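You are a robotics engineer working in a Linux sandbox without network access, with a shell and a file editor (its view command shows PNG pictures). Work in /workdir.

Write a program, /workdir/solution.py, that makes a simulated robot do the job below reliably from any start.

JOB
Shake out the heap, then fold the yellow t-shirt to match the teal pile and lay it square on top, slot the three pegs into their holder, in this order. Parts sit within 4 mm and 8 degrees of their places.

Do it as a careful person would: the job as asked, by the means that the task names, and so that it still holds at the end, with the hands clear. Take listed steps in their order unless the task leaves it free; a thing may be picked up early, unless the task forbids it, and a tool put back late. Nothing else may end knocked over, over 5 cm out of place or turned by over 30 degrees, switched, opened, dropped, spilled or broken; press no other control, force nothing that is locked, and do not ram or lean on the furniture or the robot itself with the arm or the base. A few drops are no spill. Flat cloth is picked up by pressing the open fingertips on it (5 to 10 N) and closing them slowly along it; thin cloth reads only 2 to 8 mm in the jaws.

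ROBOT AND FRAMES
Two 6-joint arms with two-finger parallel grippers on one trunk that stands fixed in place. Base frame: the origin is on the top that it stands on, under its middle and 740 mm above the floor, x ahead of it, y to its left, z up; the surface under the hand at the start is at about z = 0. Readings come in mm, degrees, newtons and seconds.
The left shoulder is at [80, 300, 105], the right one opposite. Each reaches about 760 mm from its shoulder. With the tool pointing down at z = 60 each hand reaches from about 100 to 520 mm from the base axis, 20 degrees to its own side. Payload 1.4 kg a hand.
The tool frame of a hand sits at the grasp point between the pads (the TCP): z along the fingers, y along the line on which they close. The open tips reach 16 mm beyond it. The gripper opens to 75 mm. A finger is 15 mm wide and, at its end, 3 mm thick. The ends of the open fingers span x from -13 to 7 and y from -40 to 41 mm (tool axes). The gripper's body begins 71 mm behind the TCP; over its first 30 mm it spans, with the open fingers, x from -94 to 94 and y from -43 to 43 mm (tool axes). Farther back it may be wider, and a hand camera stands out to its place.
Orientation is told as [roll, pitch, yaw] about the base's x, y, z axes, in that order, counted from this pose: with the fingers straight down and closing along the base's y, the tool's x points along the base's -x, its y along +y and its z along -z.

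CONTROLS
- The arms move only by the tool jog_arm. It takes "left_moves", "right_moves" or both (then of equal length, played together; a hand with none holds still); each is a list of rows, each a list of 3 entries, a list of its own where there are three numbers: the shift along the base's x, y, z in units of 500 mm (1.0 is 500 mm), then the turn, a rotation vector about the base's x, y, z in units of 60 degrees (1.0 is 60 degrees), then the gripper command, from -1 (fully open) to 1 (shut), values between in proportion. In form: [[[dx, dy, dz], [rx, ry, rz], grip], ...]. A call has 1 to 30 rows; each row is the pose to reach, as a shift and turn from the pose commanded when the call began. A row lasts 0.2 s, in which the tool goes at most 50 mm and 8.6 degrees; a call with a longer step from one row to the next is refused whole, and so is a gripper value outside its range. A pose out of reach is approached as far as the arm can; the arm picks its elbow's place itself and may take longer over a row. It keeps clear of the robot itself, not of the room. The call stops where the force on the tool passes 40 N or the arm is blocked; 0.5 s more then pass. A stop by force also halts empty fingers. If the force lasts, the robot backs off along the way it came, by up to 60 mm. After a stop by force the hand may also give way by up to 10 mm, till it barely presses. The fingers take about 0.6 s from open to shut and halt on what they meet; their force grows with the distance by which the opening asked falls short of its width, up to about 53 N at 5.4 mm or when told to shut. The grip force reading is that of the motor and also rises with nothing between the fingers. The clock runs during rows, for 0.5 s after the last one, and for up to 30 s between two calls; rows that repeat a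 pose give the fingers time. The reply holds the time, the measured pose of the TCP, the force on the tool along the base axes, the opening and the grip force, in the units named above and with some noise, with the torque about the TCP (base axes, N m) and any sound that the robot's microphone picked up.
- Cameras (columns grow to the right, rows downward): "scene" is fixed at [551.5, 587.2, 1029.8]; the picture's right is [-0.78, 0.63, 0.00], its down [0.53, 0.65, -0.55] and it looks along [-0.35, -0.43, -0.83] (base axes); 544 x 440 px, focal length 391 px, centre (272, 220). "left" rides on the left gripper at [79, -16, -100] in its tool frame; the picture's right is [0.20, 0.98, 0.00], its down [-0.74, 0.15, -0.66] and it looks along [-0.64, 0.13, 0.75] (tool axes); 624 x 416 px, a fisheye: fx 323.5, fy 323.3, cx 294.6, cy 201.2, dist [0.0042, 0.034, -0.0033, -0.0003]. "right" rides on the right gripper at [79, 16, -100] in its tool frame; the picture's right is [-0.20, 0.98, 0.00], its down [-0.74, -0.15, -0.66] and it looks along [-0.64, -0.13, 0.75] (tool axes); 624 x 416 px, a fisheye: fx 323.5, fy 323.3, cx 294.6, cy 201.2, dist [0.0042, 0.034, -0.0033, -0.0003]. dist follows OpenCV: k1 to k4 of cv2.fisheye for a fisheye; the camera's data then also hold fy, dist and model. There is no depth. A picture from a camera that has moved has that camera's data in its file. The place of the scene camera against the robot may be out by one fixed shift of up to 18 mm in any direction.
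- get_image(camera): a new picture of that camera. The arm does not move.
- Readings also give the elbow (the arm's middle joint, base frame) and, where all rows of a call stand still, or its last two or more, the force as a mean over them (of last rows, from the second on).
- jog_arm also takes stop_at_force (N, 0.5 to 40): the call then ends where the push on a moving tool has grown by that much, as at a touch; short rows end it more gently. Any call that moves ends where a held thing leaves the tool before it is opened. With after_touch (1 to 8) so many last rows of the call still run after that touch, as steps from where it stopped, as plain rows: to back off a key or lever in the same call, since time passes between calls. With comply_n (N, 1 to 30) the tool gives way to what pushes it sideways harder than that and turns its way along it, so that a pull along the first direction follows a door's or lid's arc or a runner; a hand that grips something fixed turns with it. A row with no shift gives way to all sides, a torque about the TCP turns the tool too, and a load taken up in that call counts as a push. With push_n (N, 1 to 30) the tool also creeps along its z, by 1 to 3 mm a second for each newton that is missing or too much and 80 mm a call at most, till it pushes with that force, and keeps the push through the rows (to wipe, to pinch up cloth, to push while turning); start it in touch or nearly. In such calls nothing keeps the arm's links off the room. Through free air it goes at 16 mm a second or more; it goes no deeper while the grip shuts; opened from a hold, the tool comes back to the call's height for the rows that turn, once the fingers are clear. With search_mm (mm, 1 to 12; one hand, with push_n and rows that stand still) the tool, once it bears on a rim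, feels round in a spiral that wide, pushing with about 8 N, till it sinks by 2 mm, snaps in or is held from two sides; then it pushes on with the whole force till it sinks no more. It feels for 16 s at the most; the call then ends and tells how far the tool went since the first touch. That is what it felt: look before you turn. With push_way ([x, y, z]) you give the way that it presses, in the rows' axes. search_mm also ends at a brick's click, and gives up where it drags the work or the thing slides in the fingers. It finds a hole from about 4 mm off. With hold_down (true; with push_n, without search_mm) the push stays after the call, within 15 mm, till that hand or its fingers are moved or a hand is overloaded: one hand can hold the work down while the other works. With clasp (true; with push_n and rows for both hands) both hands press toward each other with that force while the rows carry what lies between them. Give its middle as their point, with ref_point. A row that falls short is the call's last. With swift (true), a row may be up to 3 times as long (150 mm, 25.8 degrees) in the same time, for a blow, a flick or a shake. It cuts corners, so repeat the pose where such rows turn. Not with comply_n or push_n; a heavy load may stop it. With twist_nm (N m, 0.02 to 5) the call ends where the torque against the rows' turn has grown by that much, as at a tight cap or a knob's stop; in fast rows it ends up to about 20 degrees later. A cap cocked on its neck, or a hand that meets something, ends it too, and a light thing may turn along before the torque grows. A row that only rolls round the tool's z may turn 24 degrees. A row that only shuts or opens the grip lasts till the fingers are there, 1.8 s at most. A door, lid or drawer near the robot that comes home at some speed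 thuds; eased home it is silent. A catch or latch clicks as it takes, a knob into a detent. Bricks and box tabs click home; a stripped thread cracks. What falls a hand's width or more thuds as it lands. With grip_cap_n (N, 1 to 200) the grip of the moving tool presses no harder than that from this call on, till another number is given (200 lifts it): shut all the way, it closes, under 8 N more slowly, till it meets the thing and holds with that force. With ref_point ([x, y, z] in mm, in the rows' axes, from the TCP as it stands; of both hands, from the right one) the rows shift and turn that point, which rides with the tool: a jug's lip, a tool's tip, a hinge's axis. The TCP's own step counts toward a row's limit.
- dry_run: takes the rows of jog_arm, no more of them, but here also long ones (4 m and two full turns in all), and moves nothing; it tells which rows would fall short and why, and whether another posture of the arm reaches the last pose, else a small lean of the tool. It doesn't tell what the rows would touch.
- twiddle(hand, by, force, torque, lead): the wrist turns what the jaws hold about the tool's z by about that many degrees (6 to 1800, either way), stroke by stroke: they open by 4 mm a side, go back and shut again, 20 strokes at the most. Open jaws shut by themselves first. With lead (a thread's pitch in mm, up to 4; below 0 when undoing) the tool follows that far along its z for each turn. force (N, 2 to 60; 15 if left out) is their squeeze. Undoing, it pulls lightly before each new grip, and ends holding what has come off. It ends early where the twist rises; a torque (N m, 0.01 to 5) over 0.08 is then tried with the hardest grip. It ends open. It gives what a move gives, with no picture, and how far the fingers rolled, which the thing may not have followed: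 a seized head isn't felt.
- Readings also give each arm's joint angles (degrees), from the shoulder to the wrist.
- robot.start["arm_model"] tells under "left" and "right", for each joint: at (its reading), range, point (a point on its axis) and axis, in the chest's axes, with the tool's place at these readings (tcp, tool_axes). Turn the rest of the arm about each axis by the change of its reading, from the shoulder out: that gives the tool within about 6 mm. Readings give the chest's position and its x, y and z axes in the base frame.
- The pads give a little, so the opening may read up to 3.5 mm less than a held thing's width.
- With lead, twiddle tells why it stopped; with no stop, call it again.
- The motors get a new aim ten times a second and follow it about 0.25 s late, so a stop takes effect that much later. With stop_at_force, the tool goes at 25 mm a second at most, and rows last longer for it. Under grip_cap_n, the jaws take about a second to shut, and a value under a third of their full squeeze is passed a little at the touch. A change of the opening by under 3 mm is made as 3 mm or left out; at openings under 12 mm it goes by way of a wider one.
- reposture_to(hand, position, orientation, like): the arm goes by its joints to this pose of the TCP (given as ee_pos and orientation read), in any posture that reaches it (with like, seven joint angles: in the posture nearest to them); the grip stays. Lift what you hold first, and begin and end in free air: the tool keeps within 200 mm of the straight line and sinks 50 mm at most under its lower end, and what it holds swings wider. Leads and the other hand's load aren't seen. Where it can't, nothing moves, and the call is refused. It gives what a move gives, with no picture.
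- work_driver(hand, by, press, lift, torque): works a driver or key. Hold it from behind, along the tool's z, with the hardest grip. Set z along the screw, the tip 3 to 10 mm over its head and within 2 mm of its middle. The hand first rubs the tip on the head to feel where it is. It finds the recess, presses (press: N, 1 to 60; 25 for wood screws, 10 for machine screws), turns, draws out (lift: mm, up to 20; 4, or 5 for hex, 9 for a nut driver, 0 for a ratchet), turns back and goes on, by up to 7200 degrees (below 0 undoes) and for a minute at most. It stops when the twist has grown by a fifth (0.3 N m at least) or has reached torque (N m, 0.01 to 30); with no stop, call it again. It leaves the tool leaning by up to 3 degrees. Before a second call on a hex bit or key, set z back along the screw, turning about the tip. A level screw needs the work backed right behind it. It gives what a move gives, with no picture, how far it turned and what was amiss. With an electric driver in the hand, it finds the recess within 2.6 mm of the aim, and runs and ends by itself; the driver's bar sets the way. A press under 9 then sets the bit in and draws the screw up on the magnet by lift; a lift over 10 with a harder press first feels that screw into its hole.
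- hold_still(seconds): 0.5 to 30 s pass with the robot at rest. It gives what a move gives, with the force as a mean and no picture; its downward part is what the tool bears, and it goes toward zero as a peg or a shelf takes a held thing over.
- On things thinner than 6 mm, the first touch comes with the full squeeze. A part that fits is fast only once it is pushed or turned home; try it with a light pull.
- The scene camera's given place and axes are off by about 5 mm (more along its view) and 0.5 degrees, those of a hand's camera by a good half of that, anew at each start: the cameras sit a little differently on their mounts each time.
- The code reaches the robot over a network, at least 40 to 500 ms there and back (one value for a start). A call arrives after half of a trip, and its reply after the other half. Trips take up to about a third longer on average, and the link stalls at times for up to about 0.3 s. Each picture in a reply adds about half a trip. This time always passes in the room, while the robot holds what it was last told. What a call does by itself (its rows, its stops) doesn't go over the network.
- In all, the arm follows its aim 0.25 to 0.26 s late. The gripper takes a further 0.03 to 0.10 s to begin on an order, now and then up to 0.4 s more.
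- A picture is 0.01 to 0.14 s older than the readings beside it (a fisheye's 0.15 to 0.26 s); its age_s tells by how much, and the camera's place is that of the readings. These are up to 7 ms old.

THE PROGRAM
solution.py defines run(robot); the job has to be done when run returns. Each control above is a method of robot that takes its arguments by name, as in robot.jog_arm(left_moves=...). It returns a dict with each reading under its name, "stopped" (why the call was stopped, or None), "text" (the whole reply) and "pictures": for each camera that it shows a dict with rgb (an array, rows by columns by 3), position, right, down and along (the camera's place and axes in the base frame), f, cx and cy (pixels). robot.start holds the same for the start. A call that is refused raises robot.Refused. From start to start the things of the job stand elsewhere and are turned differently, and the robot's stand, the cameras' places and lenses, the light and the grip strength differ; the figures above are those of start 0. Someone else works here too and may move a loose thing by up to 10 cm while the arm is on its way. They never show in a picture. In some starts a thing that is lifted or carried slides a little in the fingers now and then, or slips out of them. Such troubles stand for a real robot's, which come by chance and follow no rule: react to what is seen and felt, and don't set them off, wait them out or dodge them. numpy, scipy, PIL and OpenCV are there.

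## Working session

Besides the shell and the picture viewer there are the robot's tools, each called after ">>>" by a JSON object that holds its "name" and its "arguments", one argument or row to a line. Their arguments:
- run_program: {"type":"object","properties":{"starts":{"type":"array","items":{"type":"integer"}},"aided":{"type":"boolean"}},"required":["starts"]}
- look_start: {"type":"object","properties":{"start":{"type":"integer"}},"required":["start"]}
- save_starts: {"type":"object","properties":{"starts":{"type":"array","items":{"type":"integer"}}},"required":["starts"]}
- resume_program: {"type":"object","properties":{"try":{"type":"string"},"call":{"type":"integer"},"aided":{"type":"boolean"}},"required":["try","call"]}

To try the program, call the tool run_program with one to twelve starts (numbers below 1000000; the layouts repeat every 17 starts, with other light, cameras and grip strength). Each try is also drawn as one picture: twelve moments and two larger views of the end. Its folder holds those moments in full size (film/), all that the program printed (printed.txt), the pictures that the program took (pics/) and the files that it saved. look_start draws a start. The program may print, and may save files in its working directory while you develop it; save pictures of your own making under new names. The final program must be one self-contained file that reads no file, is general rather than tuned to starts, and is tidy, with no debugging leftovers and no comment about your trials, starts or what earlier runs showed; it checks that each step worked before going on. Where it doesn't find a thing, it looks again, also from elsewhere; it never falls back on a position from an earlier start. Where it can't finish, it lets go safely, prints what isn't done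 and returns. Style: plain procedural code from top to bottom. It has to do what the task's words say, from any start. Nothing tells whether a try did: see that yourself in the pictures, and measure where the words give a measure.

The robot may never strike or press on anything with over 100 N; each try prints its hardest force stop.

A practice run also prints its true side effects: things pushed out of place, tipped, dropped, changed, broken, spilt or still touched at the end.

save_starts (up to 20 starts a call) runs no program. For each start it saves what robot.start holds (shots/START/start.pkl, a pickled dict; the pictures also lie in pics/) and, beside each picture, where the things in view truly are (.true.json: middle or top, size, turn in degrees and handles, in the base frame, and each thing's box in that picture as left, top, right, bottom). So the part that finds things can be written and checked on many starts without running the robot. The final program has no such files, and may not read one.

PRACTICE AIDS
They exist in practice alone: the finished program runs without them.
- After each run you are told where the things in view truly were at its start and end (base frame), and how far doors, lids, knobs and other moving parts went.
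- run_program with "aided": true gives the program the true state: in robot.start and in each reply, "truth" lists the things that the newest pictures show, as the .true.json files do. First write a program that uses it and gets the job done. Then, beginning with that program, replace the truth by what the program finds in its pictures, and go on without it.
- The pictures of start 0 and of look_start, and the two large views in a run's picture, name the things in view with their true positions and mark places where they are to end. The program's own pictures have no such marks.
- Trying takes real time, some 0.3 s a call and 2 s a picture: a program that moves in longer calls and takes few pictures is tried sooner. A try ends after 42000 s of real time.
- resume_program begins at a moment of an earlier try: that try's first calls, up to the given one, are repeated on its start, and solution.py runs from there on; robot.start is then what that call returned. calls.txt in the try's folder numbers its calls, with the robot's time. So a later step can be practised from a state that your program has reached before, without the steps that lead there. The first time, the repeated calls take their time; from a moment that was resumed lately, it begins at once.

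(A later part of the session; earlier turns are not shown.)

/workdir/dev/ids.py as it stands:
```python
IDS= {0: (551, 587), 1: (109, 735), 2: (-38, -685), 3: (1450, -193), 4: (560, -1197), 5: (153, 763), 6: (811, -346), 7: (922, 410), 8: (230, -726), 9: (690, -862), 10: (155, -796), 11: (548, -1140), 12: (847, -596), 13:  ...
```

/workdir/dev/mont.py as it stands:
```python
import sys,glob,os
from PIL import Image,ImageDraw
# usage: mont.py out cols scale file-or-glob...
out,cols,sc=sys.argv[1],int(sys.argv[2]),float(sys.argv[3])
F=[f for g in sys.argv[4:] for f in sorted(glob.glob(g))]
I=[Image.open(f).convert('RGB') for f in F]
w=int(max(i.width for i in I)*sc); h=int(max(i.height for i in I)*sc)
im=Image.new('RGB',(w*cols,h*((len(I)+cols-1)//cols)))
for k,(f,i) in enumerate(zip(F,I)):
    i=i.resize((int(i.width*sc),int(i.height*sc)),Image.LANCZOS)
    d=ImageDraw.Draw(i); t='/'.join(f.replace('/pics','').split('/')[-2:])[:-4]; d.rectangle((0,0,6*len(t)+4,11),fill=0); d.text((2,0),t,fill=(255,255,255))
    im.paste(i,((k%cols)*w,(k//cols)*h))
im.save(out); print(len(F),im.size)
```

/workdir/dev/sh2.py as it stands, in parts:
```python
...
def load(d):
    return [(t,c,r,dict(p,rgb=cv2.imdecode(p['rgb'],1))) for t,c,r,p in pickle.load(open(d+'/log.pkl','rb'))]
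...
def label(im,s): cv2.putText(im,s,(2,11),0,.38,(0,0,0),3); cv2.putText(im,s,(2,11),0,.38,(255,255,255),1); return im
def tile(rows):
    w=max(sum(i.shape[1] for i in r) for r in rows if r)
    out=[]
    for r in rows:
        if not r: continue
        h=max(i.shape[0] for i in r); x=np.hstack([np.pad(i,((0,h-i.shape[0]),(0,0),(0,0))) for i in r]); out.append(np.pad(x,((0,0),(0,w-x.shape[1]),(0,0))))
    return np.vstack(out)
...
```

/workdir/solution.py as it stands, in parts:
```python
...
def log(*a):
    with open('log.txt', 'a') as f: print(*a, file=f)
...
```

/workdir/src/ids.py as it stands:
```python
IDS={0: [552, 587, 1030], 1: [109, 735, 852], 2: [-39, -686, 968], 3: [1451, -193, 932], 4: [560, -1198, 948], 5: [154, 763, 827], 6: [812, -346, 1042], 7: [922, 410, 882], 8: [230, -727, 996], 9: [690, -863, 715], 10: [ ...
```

View /tmp/a.jpg

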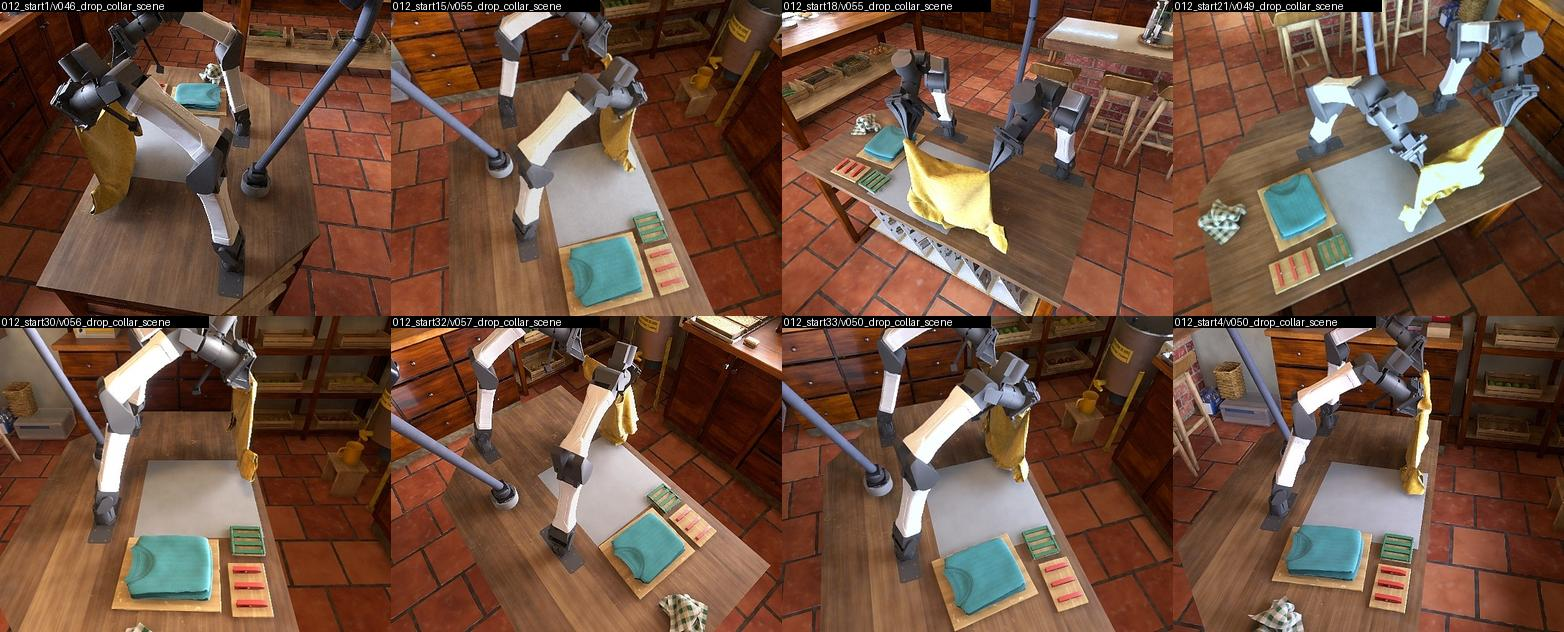

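```bash
cd /workdir/runs; cat > /tmp/t.py <<'E'
import sys; sys.path.insert(0,'/workdir/dev'); from sh2 import *
import glob
ims=[]
for d in sorted(glob.glob('006_*')):
    for e in pickle.load(open(d+'/log.pkl','rb')):
        if e[0]=='flat' and e[1]=='scene':
            p=e[3] if 'rgb' in e[3] else e[3]['scene']
            ims.append(label(tv(p,(370,20),(260,280),1.8),d))
cv2.imwrite('/tmp/a.jpg',tile([ims[i:i+5] for i in range(0,len(ims),5)]))
E
python3 /tmp/t.py; grep -n "hang2" -A12 006_start1/solution.py | head -40 | cut -c1-200
```

```text
281:    look('hang2','scene')
282-    if near==flip: lay(half,yaw,388,120,545)
283-    else: lay(half,yaw,388,585,150)
284-    release('hem',HANDS); see('flat')
285-def job():
286-    a=b=None
287-    for it in range(3):
288-        t=shirt(); C=np.array(t['corners'])[:,:2]
289-        if it==0: a,b=max(((p,q) for p in C for q in C if p[1]>q[1]),key=lambda x:np.linalg.norm(x[0]-x[1])); da,db=b-a,a-b
290-        else:
291-            c=np.array(t['centre'][:2]); sg=1 if (V['type']=='A')==bool(V['flip']) else -1; low=C[(sg*C[:,0]).argmin()]; rest=[p for p in C if sg*(p[0]-low[0])>60]
292-            o=max(rest,key=lambda p:np.linalg.norm(p-low)); a,b=sorted((low,o),key=lambda p:-p[1]); da,db=c-a,c-b
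293-        grab('heap',{'left':(a,da),'right':(b,db)},inside=V['deep'],hover=70 if it==0 else 45,top=150,slide=V['slide'] if it==0 else 0)
```

View /tmp/a.jpg

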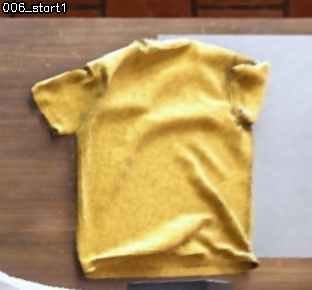

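```bash
cd /workdir/runs; cat > /tmp/t.py <<'E'
import sys; sys.path.insert(0,'/workdir/dev'); from sh2 import *
import glob
ims=[]
for s,ns_ in((30,(9,12)),(4,(9,)),(13,(12,)),(16,(8,)),(21,(9,)),(32,(9,)),(33,(9,)),(1,(8,)),(18,(9,)),(8,(9,)),(25,(9,))):
    for t,c,r,p in load('012_start%d'%s):
        if r['n'] in ns_:
            v=cv2.GaussianBlur(p['rgb'].astype(np.float32),(0,0),.8); R,G,B=v[...,0],v[...,1],v[...,2]
            y=(G-B-.7*(R-G))/(G+60); y2=(G-B-.45*(R-G))/(G+60)
            im=p['rgb'][:,:,::-1].copy()
            for m,col in((y>.11,(0,0,255)),(y2>.13,(255,0,0))):
                cv2.drawContours(im,cv2.findContours(m.astype(np.uint8),1,1)[0],-1,col,1)
            ims.append(label(im[:260,110:500].copy(),'%d %d'%(s,r['n'])))
cv2.imwrite('/tmp/a.jpg',tile([ims[i:i+4] for i in range(0,12,4)]),[1,92])
E
python3 /tmp/t.py
```

```text
(no output)
```

View /tmp/a.jpg

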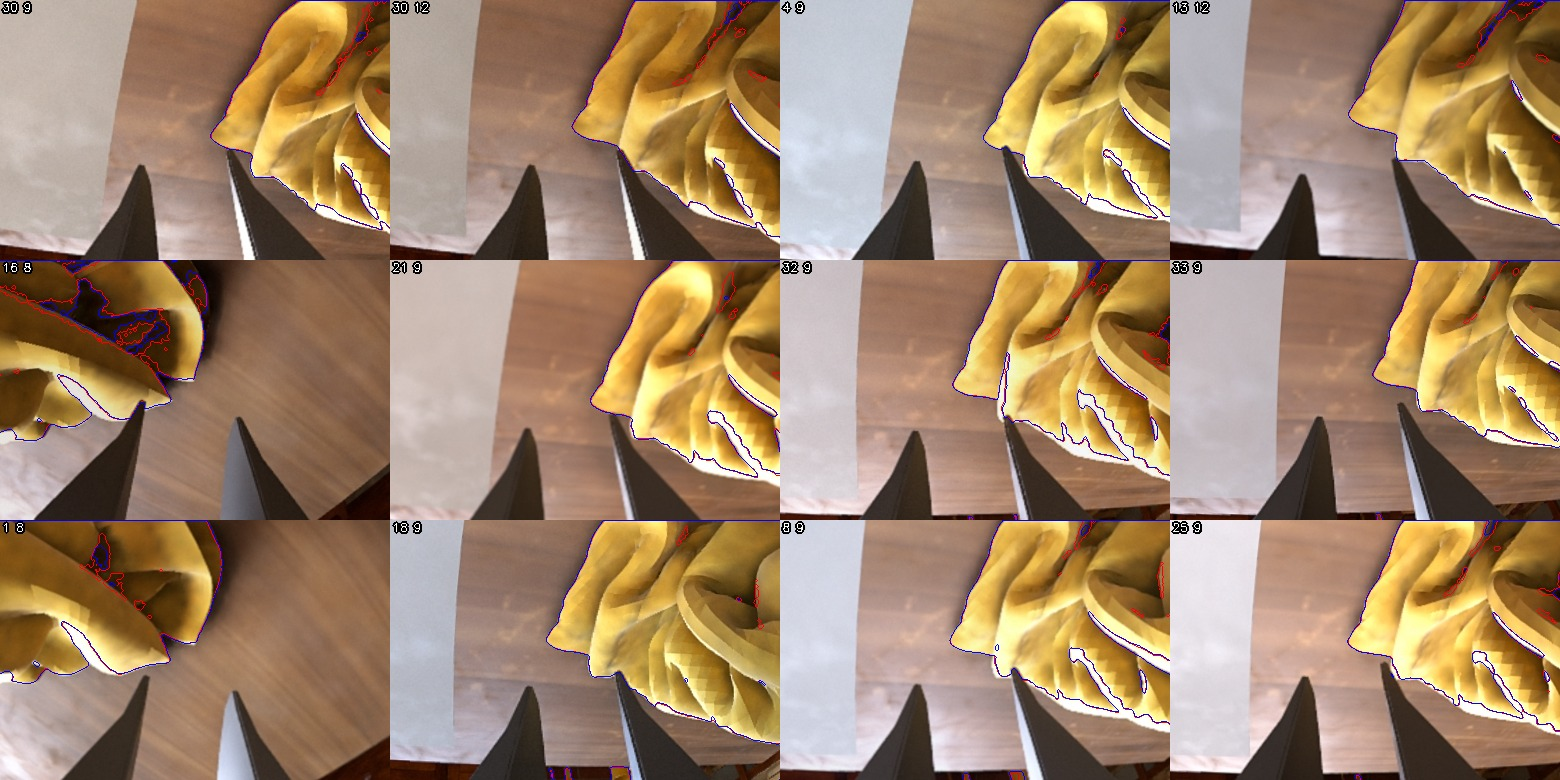

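```bash
cd /workdir/runs; grep -v TRUTH 012_start32/log.txt | sed -n 8,26p | cut -c1-150; cat > /tmp/t.py <<'E'
import sys; sys.path.insert(0,'/workdir/dev'); from sh2 import *
import glob
ims=[]
for d in sorted(glob.glob('012_*')):
    L=load(d); t,c,r,p=[e for e in L if 'survey' in e[0]][0]
    im=tv(p,(352,180),(150,150),1.,3)
    pts=ns['footprint'](p,ns['yellow'],(352,180),170,1,(3,)); hull=cv2.convexHull(pts.astype(np.float32))[:,0]
    dd=np.linalg.norm(hull[:,None]-hull,axis=2); i,j=np.unravel_index(dd.argmax(),dd.shape)
    px=lambda q:(int(150-(q[1]-180)),int(150-(q[0]-352)))
    for q in((319,286),(421,75)): cv2.circle(im,px(q),3,(255,0,0),1)
    for q in(hull[i],hull[j]): cv2.circle(im,px(q),3,(0,0,255),1)
    ims.append(label(im,d))
a=[cv2.resize(cv2.imread(f),(452,301)) for f in sorted(glob.glob('012_start32/v01[1-7]*'))][-4:]
cv2.imwrite('/tmp/a.jpg',tile([ims[:5],ims[5:10],a[1:]]),[1,92])
E
python3 /tmp/t.py
```

```text
#5 survey.look_down.go t 6.6 wall 21  
    left [359.8 199.3 216.4] err [-0.  0. -0.] [-5.9, 25.9, 105.2] F [1.3, -0.2, 1.1] w 75.0
  gap 133.0 cost [1, 9]
#7 take.pinch.fly t 10.9 wall 35  
    left [321.2 284.1  60. ] err [ 3. -3.  1.] [-5.2, 0.3, 26.4] F [-0.1, 0.8, 0.9] w 36.0
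    right [409.2  68.   58.4] err [ 1. -0.  2.] [5.5, -14.6, 25.0] F [-5.7, -5.5, -2.2] w 36.0
  refine left [319. 286.] [20.8 -6.4]
  refine right [421.  75.] [ 6.8 -0.3]
#10 take.pinch.go t 13.6 wall 45  
    left [338.5 280.3  58.6] err [-1. -0. -0.] [-5.1, 0.0, 25.2] F [-3.0, 0.1, -0.3] w 36.0
    right [413.6  67.2  55.4] err [-2. -1. -1.] [5.2, -14.7, 24.9] F [4.4, 3.3, 0.7] w 36.0
  refine left [340. 280.] [0.3 0.4]
  refine right [428.  75.] [ 1.3 -0.5]
#13 take.pinch.go t 16.2 wall 70  
    left [342.7 276.8   6.3] err [1. 0. 2.] [-4.9, 0.3, 25.5] F [-0.3, -0.1, 1.2] w 36.0
    right [427.9  78.2   6.7] err [0. 0. 3.] [5.2, -15.0, 24.7] F [-3.2, -3.2, 0.7] w 36.0
#16 take.pinch t 19.3 wall 151  
    left [348.  261.6   1.6] err [-3.  1. -5.] [-4.7, 0.7, 25.7] F [-2.7, 2.5, 7.8] w 2.2
    right [424.3  94.1   5.8] err [ 4. -0. -1.] [4.8, -16.0, 25.5] F [-4.0, -6.3, 5.3] w 1.8
```

View /tmp/a.jpg

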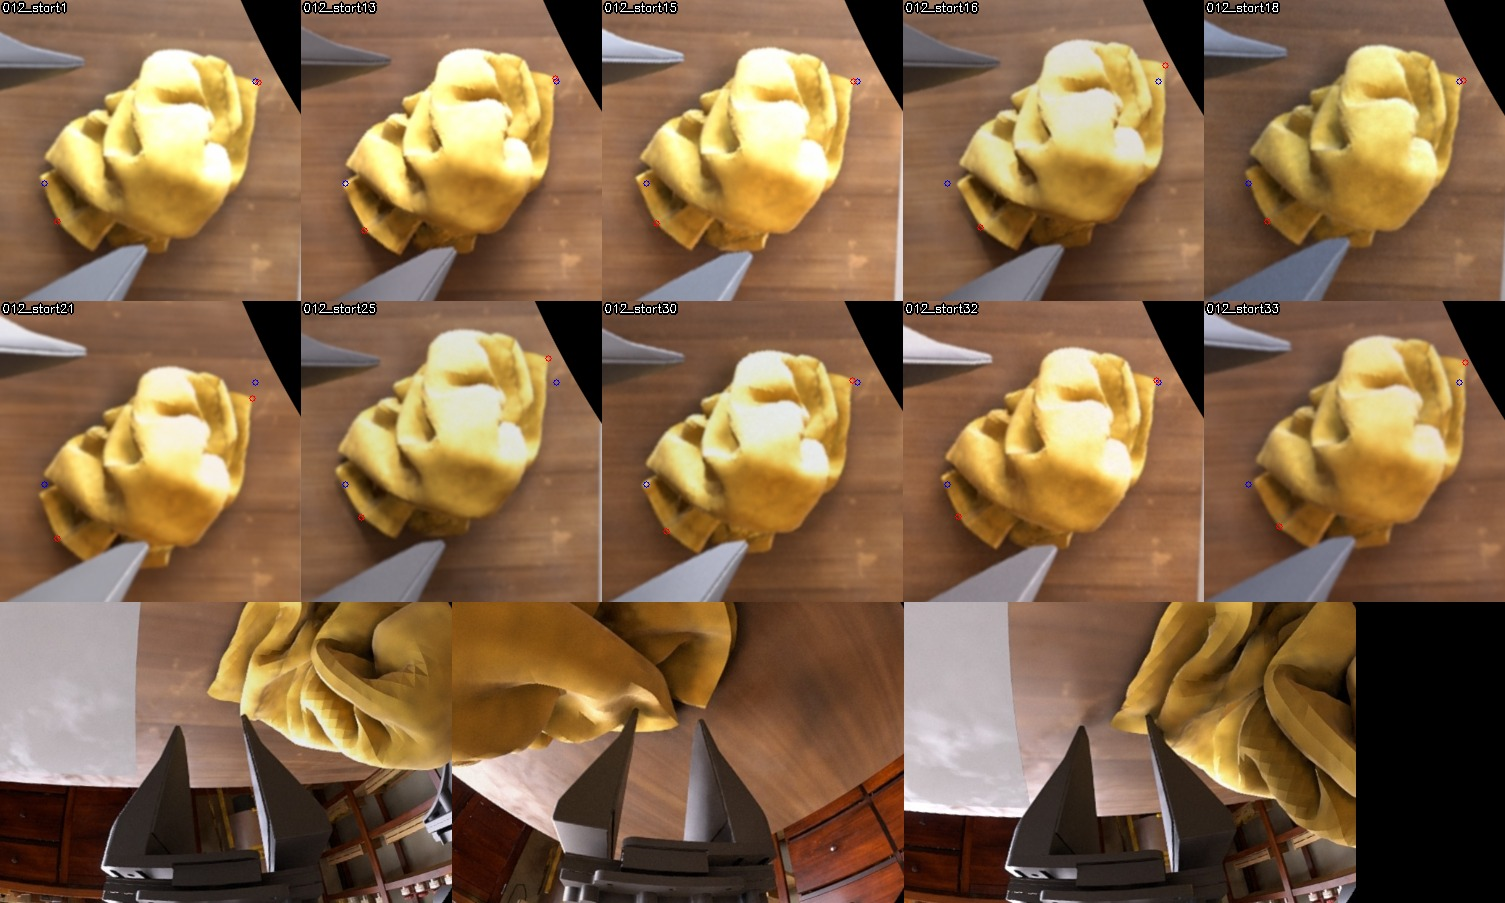

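```bash
cd /workdir/runs; grep -v "TRUTH #" 012_start15/log.txt | sed -n '/^#172/,$p' | cut -c1-330 | head -24; python3 ../dev/mont.py /tmp/a.jpg 3 0.7 '012_start15/v13[247]*' '012_start15/v17[358]*'
```

```text
#172 push_board.fly t 172.6 wall 2190  
    right [279.5 -75.  122. ] err [-9.  4. -3.] [-4.0, 7.6, 83.8] F [1.2, 2.1, 0.8] w 60.0
  board edge 0
#174 push_board.go t 174.5 wall 2196  
    right [287.2 -85.1   6.2] err [-1. -2.  2.] [-0.2, 12.2, 85.0] F [0.3, -0.7, 1.7] w 60.0
#176 push_board t 175.6 wall 2200  
    right [287.4 -85.7   5.4] err [ 0. -1. -1.] [-0.2, 12.2, 84.9] F [-0.7, 0.2, 1.3] w 60.0
#177 push_board.go t 178.0 wall 2273 stopped in row 9 (right hand): the force on the tool passed its limit at 40 N (the readings are from after the stop); the commanded pose is now the measured one 
    right [ 319.9 -168.2    2.6] err [ 30. 219.  -4.] [-3.8, -11.7, 80.6] F [-0.8, -0.1, 14.9] w 59.8
#179 push_board.go t 179.8 wall 2337 stopped in row 5 (right hand): the force on the tool passed its limit at 40 N (the readings are from after the stop); the commanded pose is now the measured one 
    right [ 312.5 -298.6    1.8] err [  20.   59. -128.] [-3.8, 0.2, 82.7] F [-1.2, -1.1, -1.0] w 60.0
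#180 survey.look_down.fly t 183.4 wall 2369  
    right [ 269.5 -496.5  197.2] err [ 1.  2. -2.] [5.2, 25.1, -165.5] F [0.0, -1.6, 2.3] w 74.9
#181 survey.look_down.go t 184.3 wall 2371  
    right [ 269.5 -496.5  197.2] err [0. 0. 0.] [5.2, 25.1, -165.5] F [0.9, -1.9, 1.6] w 74.9
#183 park.fly t 186.1 wall 2378  
    left [141.9 525.8 149.8] err [-0.  0. -0.] [-0.2, -0.8, 70.2] F [1.1, 1.9, 0.5] w 75.0
    right [  15.8 -532.9  151.2] err [-3.  3.  1.] [0.5, -0.4, -100.5] F [-0.2, -1.2, 1.1] w 74.9
  TRUTH pile [282.0, -409.0, 39.0] 82.0
6 (1308, 582)
```

View /tmp/a.jpg

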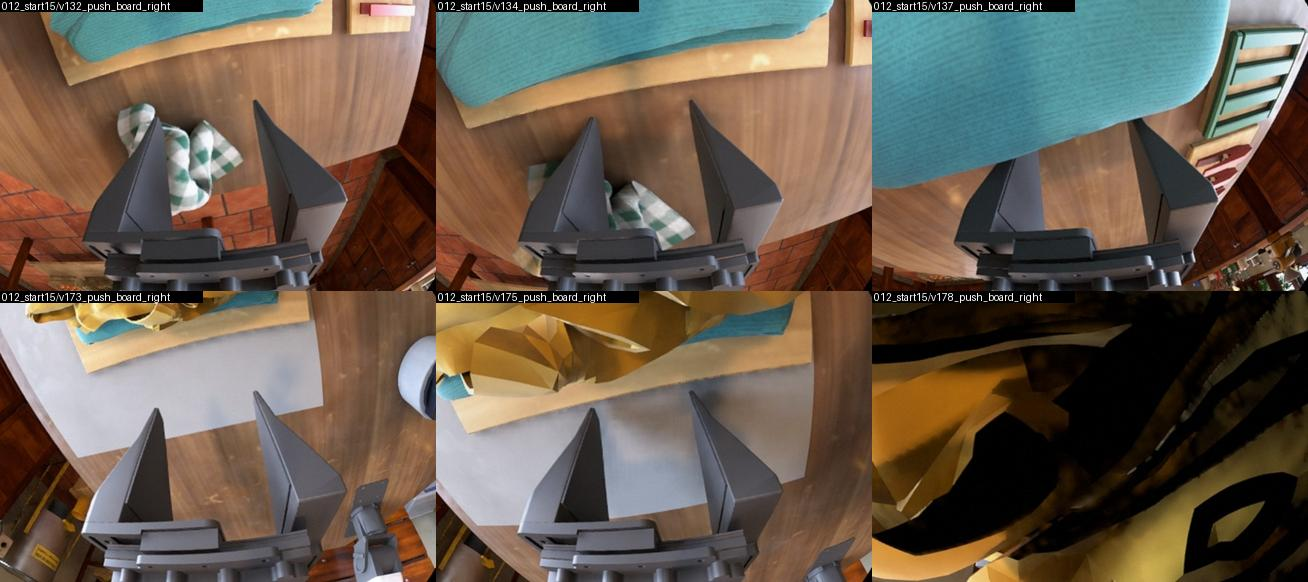

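```bash
cd /workdir; ls; ls src dev runs; wc -l src/*; cat src/build.sh; cat src/a_arm.py
```

```text
dev
pics
runs
shots
solution.py
src
start0
dev:
arms.py
cam.py
col.pkl
e1.py
e2.py
e3.py
e4.py
e5.py
e6.py
fake.py
fitcol.py
ids.py
kin.py
lib0.py
lib1.py
lib2.py
lib3.py
mont.py
pin.py
scan.py
seg_t.py
sh2.py
sheet.py
v_tmp.py
ws.txt

runs:
002_start3
003_start11
003_start3
003_start4
003_start6
003_start9
004_start1
004_start13
004_start15
004_start16
004_start2
004_start3
004_start4
004_start5
004_start6
004_start7
004_start8
004_start9
005_start1
005_start13
005_start15
005_start2
005_start3
005_start4
005_start6
005_start9
006_start1
006_start13
006_start15
006_start16
006_start2
006_start3
006_start4
006_start5
006_start6
006_start7
006_start8
006_start9
007_start1
008_start2
009_start1
009_start2
010_start1
010_start2
012_start1
012_start13
012_start15
012_start16
012_start18
012_start21
012_start25
012_start30
012_start32
012_start33
012_start4
012_start8
013_start1
013_start2
013_start3
013_start4
013_start5
013_start6

src:
a_arm.py
b_see.py
build.sh
c_cloth.py
d_shirt.py
fake.py
fk.py
ids.py
job11.py
job13.py
z_dbg.py
  259 src/a_arm.py
  139 src/b_see.py
    1 src/build.sh
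  150 src/c_cloth.py
  164 src/d_shirt.py
   79 src/fake.py
   11 src/fk.py
    1 src/ids.py
   50 src/job11.py
   32 src/job13.py
   34 src/z_dbg.py
  920 total
cd /workdir/src; cat a_arm.py b_see.py c_cloth.py d_shirt.py $(ls e_*.py 2>/dev/null) z_dbg.py ids.py $1 > ../solution.py
import cv2
import numpy as np
from scipy.spatial.transform import Rotation as Rot

HANDS = ("left", "right")
SIDE = {"left": 1, "right": -1}
OTHER = {"left": "right", "right": "left"}
BASE = {"left": np.array([60.0, 300.0]), "right": np.array([60.0, -300.0])}
TOOL_DOWN = np.diag([-1.0, 1.0, -1.0])
TIP = np.array([-3.0, 0.0, 16.0])  # middle of the fingertips, in the tool frame
UP = np.array([0.0, 0.0, 1.0])
AHEAD = np.array([1.0, 0.0])
LINK_RADII = np.repeat([65.0, 20, 69, 40, 10, 15, 20], 4)

state = {}  # the robot, its newest readings and the openings asked of the jaws


class Setback(Exception):
    """A step did not work out."""


# ---------------------------------------------------------------- geometry

def unit(v):
    v = np.asarray(v, float)
    return v / (np.linalg.norm(v) + 1e-12)


def at(p, z):
    return np.array([p[0], p[1], z], float)


def left_of(d):
    return np.array([-d[1], d[0]])


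def angle(d):
    return np.degrees(np.arctan2(d[1], d[0]))


def heading(degrees):
    return np.array([np.cos(np.radians(degrees)), np.sin(np.radians(degrees))])


def spin(degrees):
    c, s = heading(degrees)
    return np.array([[c, -s, 0], [s, c, 0], [0, 0, 1]])


def tilt(lean):
    """Turn that leans the fingertips along `lean`, by its length in degrees."""
    return cv2.Rodrigues(np.radians([lean[1], -lean[0], 0.0]))[0]


def tool(yaw, lean=(0, 0)):
    return tilt(lean) @ spin(yaw) @ TOOL_DOWN


def yaw_of(R):
    return angle(R[:2, 1]) - 90


def turn_between(Ra, Rb):
    return Rot.from_matrix(Rb @ Ra.T).as_rotvec()


def slerp(Ra, Rb, t):
    return cv2.Rodrigues(turn_between(Ra, Rb) * t)[0] @ Ra


# ---------------------------------------------------------------- arm model
# A pose is (place of the fingertips, tool axes as columns).

def azimuth(hand, p):
    return angle(np.asarray(p[:2]) - BASE[hand])


def joints(hand, p, R):
    """Joint angles for a pose, or None where it is too far away."""
    wrist = p - R @ (TIP + [43.5, 0, 166.5])
    swing = azimuth(hand, wrist)
    out = at(heading(swing), 0)
    z = R[:, 2]
    pitch = np.arctan2(z @ out, z[2]) % (2 * np.pi)
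    sideways = np.arcsin(np.clip(z[:2] @ left_of(out), -1, 1))
    r = np.linalg.norm(wrist[:2] - BASE[hand]) - 20 - 73.9 * np.sin(pitch)
    h = wrist[2] - 105 - 73.9 * np.cos(pitch)
    c = (r * r + h * h - 264 ** 2 - 252.2 ** 2) / (2 * 264 * 252.2)
    if abs(c) > 1:
        return None
    bend = np.arccos(c)
    shoulder = np.arctan2(r, h) - np.arctan2(252.2 * np.sin(bend), 264 + 252.2 * c)
    elbow = bend + np.radians(13.77)
    x = out * np.cos(pitch) - UP * np.sin(pitch)
    roll = np.arctan2(-x @ R[:, 1], x @ R[:, 0])
    return np.r_[swing, np.degrees([shoulder, elbow, pitch - shoulder - elbow, sideways, roll])]


def reachable(hand, p, R, margin=3):
    q = joints(hand, p, R)
    return (q is not None and abs(q[0]) < 140 and margin - 88 < q[1] < 118 - margin
            and 20 + 4 * margin < q[2] < 175 - margin and max(abs(q[3]), abs(q[4])) < 88 - margin
            and abs(q[5]) < 118 - margin)


def lean_to_reach(hand, p, R, margin=3):
    """R, leaned away from the arm's base or toward it as little as reaches p."""
    out = unit(p[:2] - BASE[hand])
    for degrees in sorted(range(-60, 110), key=abs):
        leaned = tilt(out * degrees) @ R
        if reachable(hand, p, leaned, margin):
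            return leaned
    log('UNREACHABLE', hand, np.round(p))  #dbg
    return R


def aim(hand, p, yaw, lean=(0, 0)):
    p = np.asarray(p, float)
    return p, lean_to_reach(hand, p, tool(yaw, lean), 4)


def links(hand, p, R):
    """Centres of the balls (LINK_RADII) that stand for an arm."""
    q = np.radians(joints(hand, p, R))
    out = np.array([np.cos(q[0]), np.sin(q[0]), 0])
    fore = q[1] + q[2] - np.radians(13.77)
    shoulder = at(BASE[hand], 105) + 20 * out
    elbow = shoulder + 264 * (out * np.sin(q[1]) + UP * np.cos(q[1]))
    wrist = elbow + 252.2 * (out * np.sin(fore) + UP * np.cos(fore))
    own = np.array([[-43.5, 0, -166], [-43.5, 0, -166], [-43.5, 0, -120], [-3, -20, 10], [-3, 20, 10],
                    [-90, 0, -85], [0, 0, -85], [-43, -40, -85], [-43, 40, -85]])
    ends = np.vstack([shoulder, elbow, elbow, wrist, wrist, p + (own - TIP) @ R.T])
    return np.linspace(ends[0::2], ends[1::2], 4, axis=1).reshape(-1, 3)


def choose(options):
    """Of each hand's (cost, place, axes), the cheapest axes that keep the arms apart."""
    if not all(options.values()):
        raise Setback("a place on the shirt is out of reach")
    best = {h: sorted(o, key=lambda c: c[0])[:60] for h, o in options.items()}
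    if len(best) == 1:
        return {h: o[0][2] for h, o in best.items()}
    a, b = [np.array([links(h, p, R) for _, p, R in best[h]]) for h in HANDS]
    gap = np.linalg.norm(a[:, None, :, None] - b[None, :, None], axis=-1) - LINK_RADII[:, None] - LINK_RADII
    cost = np.add.outer(*[[c[0] for c in best[h]] for h in HANDS]) + 3 * np.maximum(0, 60 - gap.min((2, 3)))
    picked = np.unravel_index(cost.argmin(), cost.shape)
    log('  gap', gap.min((2, 3))[picked].round(), 'cost', [round(best[h][i][0]) for h, i in zip(HANDS, picked)])  #dbg
    return {h: best[h][i][2] for h, i in zip(HANDS, picked)}


# ---------------------------------------------------------------- moving

def reading(hand, name):
    return state["readings"][hand + "_" + name]


def pose(hand):
    R = Rot.from_euler("xyz", reading(hand, "orientation"), degrees=True).as_matrix() @ TOOL_DOWN
    return np.array(reading(hand, "ee_pos"), float) + R @ TIP, R


def play(rows, **options):
    """Play each hand's rows of (place, axes, opening); tells why they were stopped, if they were."""
    count = len(next(iter(rows.values())))
    for first in range(0, count, 30):
        moves = {}
        for hand, own in rows.items():
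            p0, R0 = own[first - 1][:2] if first else pose(hand)
            moves[hand + "_moves"] = [
                [((p - R @ TIP - p0 + R0 @ TIP) / 500).tolist(),
                 (np.degrees(turn_between(R0, R)) / 60).tolist(),
                 float(np.clip(1 - opening / 37.5, -1, 1))]
                for p, R, opening in own[first:first + 30]]
            state["opening"][hand] = own[first:first + 30][-1][2]
        state["readings"] = state["robot"].jog_arm(**moves, **options)
        note(rows)  #dbg
        if state["readings"]["stopped"]:
            return state["readings"]["stopped"]
    return None


def follow(paths, step, turn, opening=None, rest=0, **options):
    """Cut finely sampled paths of equal length into rows of `step` mm or `turn` degrees and play them."""
    count = len(next(iter(paths.values())))
    cost = np.zeros(count)
    for path in paths.values():
        for i in range(1, count):
            (pa, Ra), (pb, Rb) = path[i - 1], path[i]
            cost[i] = max(cost[i], np.linalg.norm(pb - Rb @ TIP - pa + Ra @ TIP) / step,
                          np.degrees(np.linalg.norm(turn_between(Ra, Rb))) / turn)
    total = np.cumsum(cost + 1e-6)
    marks = np.interp(np.linspace(0, total[-1], int(total[-1]) + 2)[1:], total, np.arange(count))
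    rows = {hand: [] for hand in paths}
    for mark in list(marks) + [marks[-1]] * rest:
        i = min(int(mark), count - 2)
        for hand, path in paths.items():
            (pa, Ra), (pb, Rb) = path[i], path[i + 1]
            rows[hand].append((pa + (pb - pa) * (mark - i), slerp(Ra, Rb, mark - i),
                               state["opening"][hand] if opening is None else opening))
    return play(rows, **options)


def go(*stations, step=48, **options):
    """Straight moves through stations, each a dict of the hands' poses."""
    paths = {}
    for hand in stations[0]:
        poses = [pose(hand)] + [station[hand] for station in stations]
        paths[hand] = poses[:1]
        for (pa, Ra), (pb, Rb) in zip(poses, poses[1:]):
            for t in np.linspace(0, 1, 7)[1:]:
                p = pa + (pb - pa) * t
                paths[hand].append((p, lean_to_reach(hand, p, slerp(Ra, Rb, t), 2)))
    return follow(paths, step, 8.2, **options)


def fly(goals, above=120, opening=None):
    """Quick moves of empty hands, swung about each arm's base at a safe height."""
    paths = {}
    for hand, goal in goals.items():
        ends = pose(hand), goal
        far = np.linalg.norm((goal[0] - ends[0][0])[:2]) > 60
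        swing = [azimuth(hand, p) for p, _ in ends]
        radius = [np.linalg.norm(p[:2] - BASE[hand]) for p, _ in ends]
        roll = [0 if q is None else q[5] for q in (joints(hand, *end) for end in ends)]
        leans = [spin(-s) @ R @ spin(-r) for (_, R), s, r in zip(ends, swing, roll)]
        za, zb = ends[0][0][2], goal[0][2]
        heights = [za, max(za, above), max(zb, above), zb] if far else np.interp([0, .15, .85, 1], [0, 1], [za, zb])
        paths[hand] = [ends[0]]
        for t in np.linspace(0, 1, 31)[1:]:
            s = np.clip((t - 0.12) / 0.76, 0, 1) if far else t
            a, r, w = [np.interp(s, [0, 1], v) for v in (swing, radius, roll)]
            p = at(BASE[hand] + r * heading(a), np.interp(t, [0, .15, .85, 1], heights))
            paths[hand].append((p, lean_to_reach(hand, p, spin(a) @ slerp(*leans, s) @ spin(w), 1.5)))
    return follow(paths, 110, 20, opening, rest=1, swift=True)


def shifted(hands, shift):
    """The hands' poses, moved by one shift."""
    return {h: (pose(h)[0] + shift, pose(h)[1]) for h in hands}


def park(centre=(340, 0), radius=260):
    """Put the arms where they hide least of a patch of the table from the scene camera."""
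    eye = np.array(state["robot"].start["pictures"]["scene"]["position"], float)
    spots = np.array([at(centre + r * radius * heading(a), 0) for r in (0.5, 1) for a in range(0, 360, 15)])
    sight = (eye - spots) / np.linalg.norm(eye - spots, axis=1)[:, None]
    goals = {}
    for hand in HANDS:
        options = []
        for swing in (70, 100, 130):
            for r in (240, 400):
                goal = aim(hand, at(BASE[hand] + r * heading(SIDE[hand] * swing), 150), SIDE[hand] * swing)
                miss = np.linalg.norm(np.cross(links(hand, *goal)[:, None] - spots, sight), axis=-1)
                hidden = (miss < np.maximum(LINK_RADII, 45)[:, None] + 25).any(0).sum()
                options.append((hidden + swing / 100 + r / 1000, goal))
        goals[hand] = min(options, key=lambda o: o[0])[1]
    fly(goals, above=140)
```

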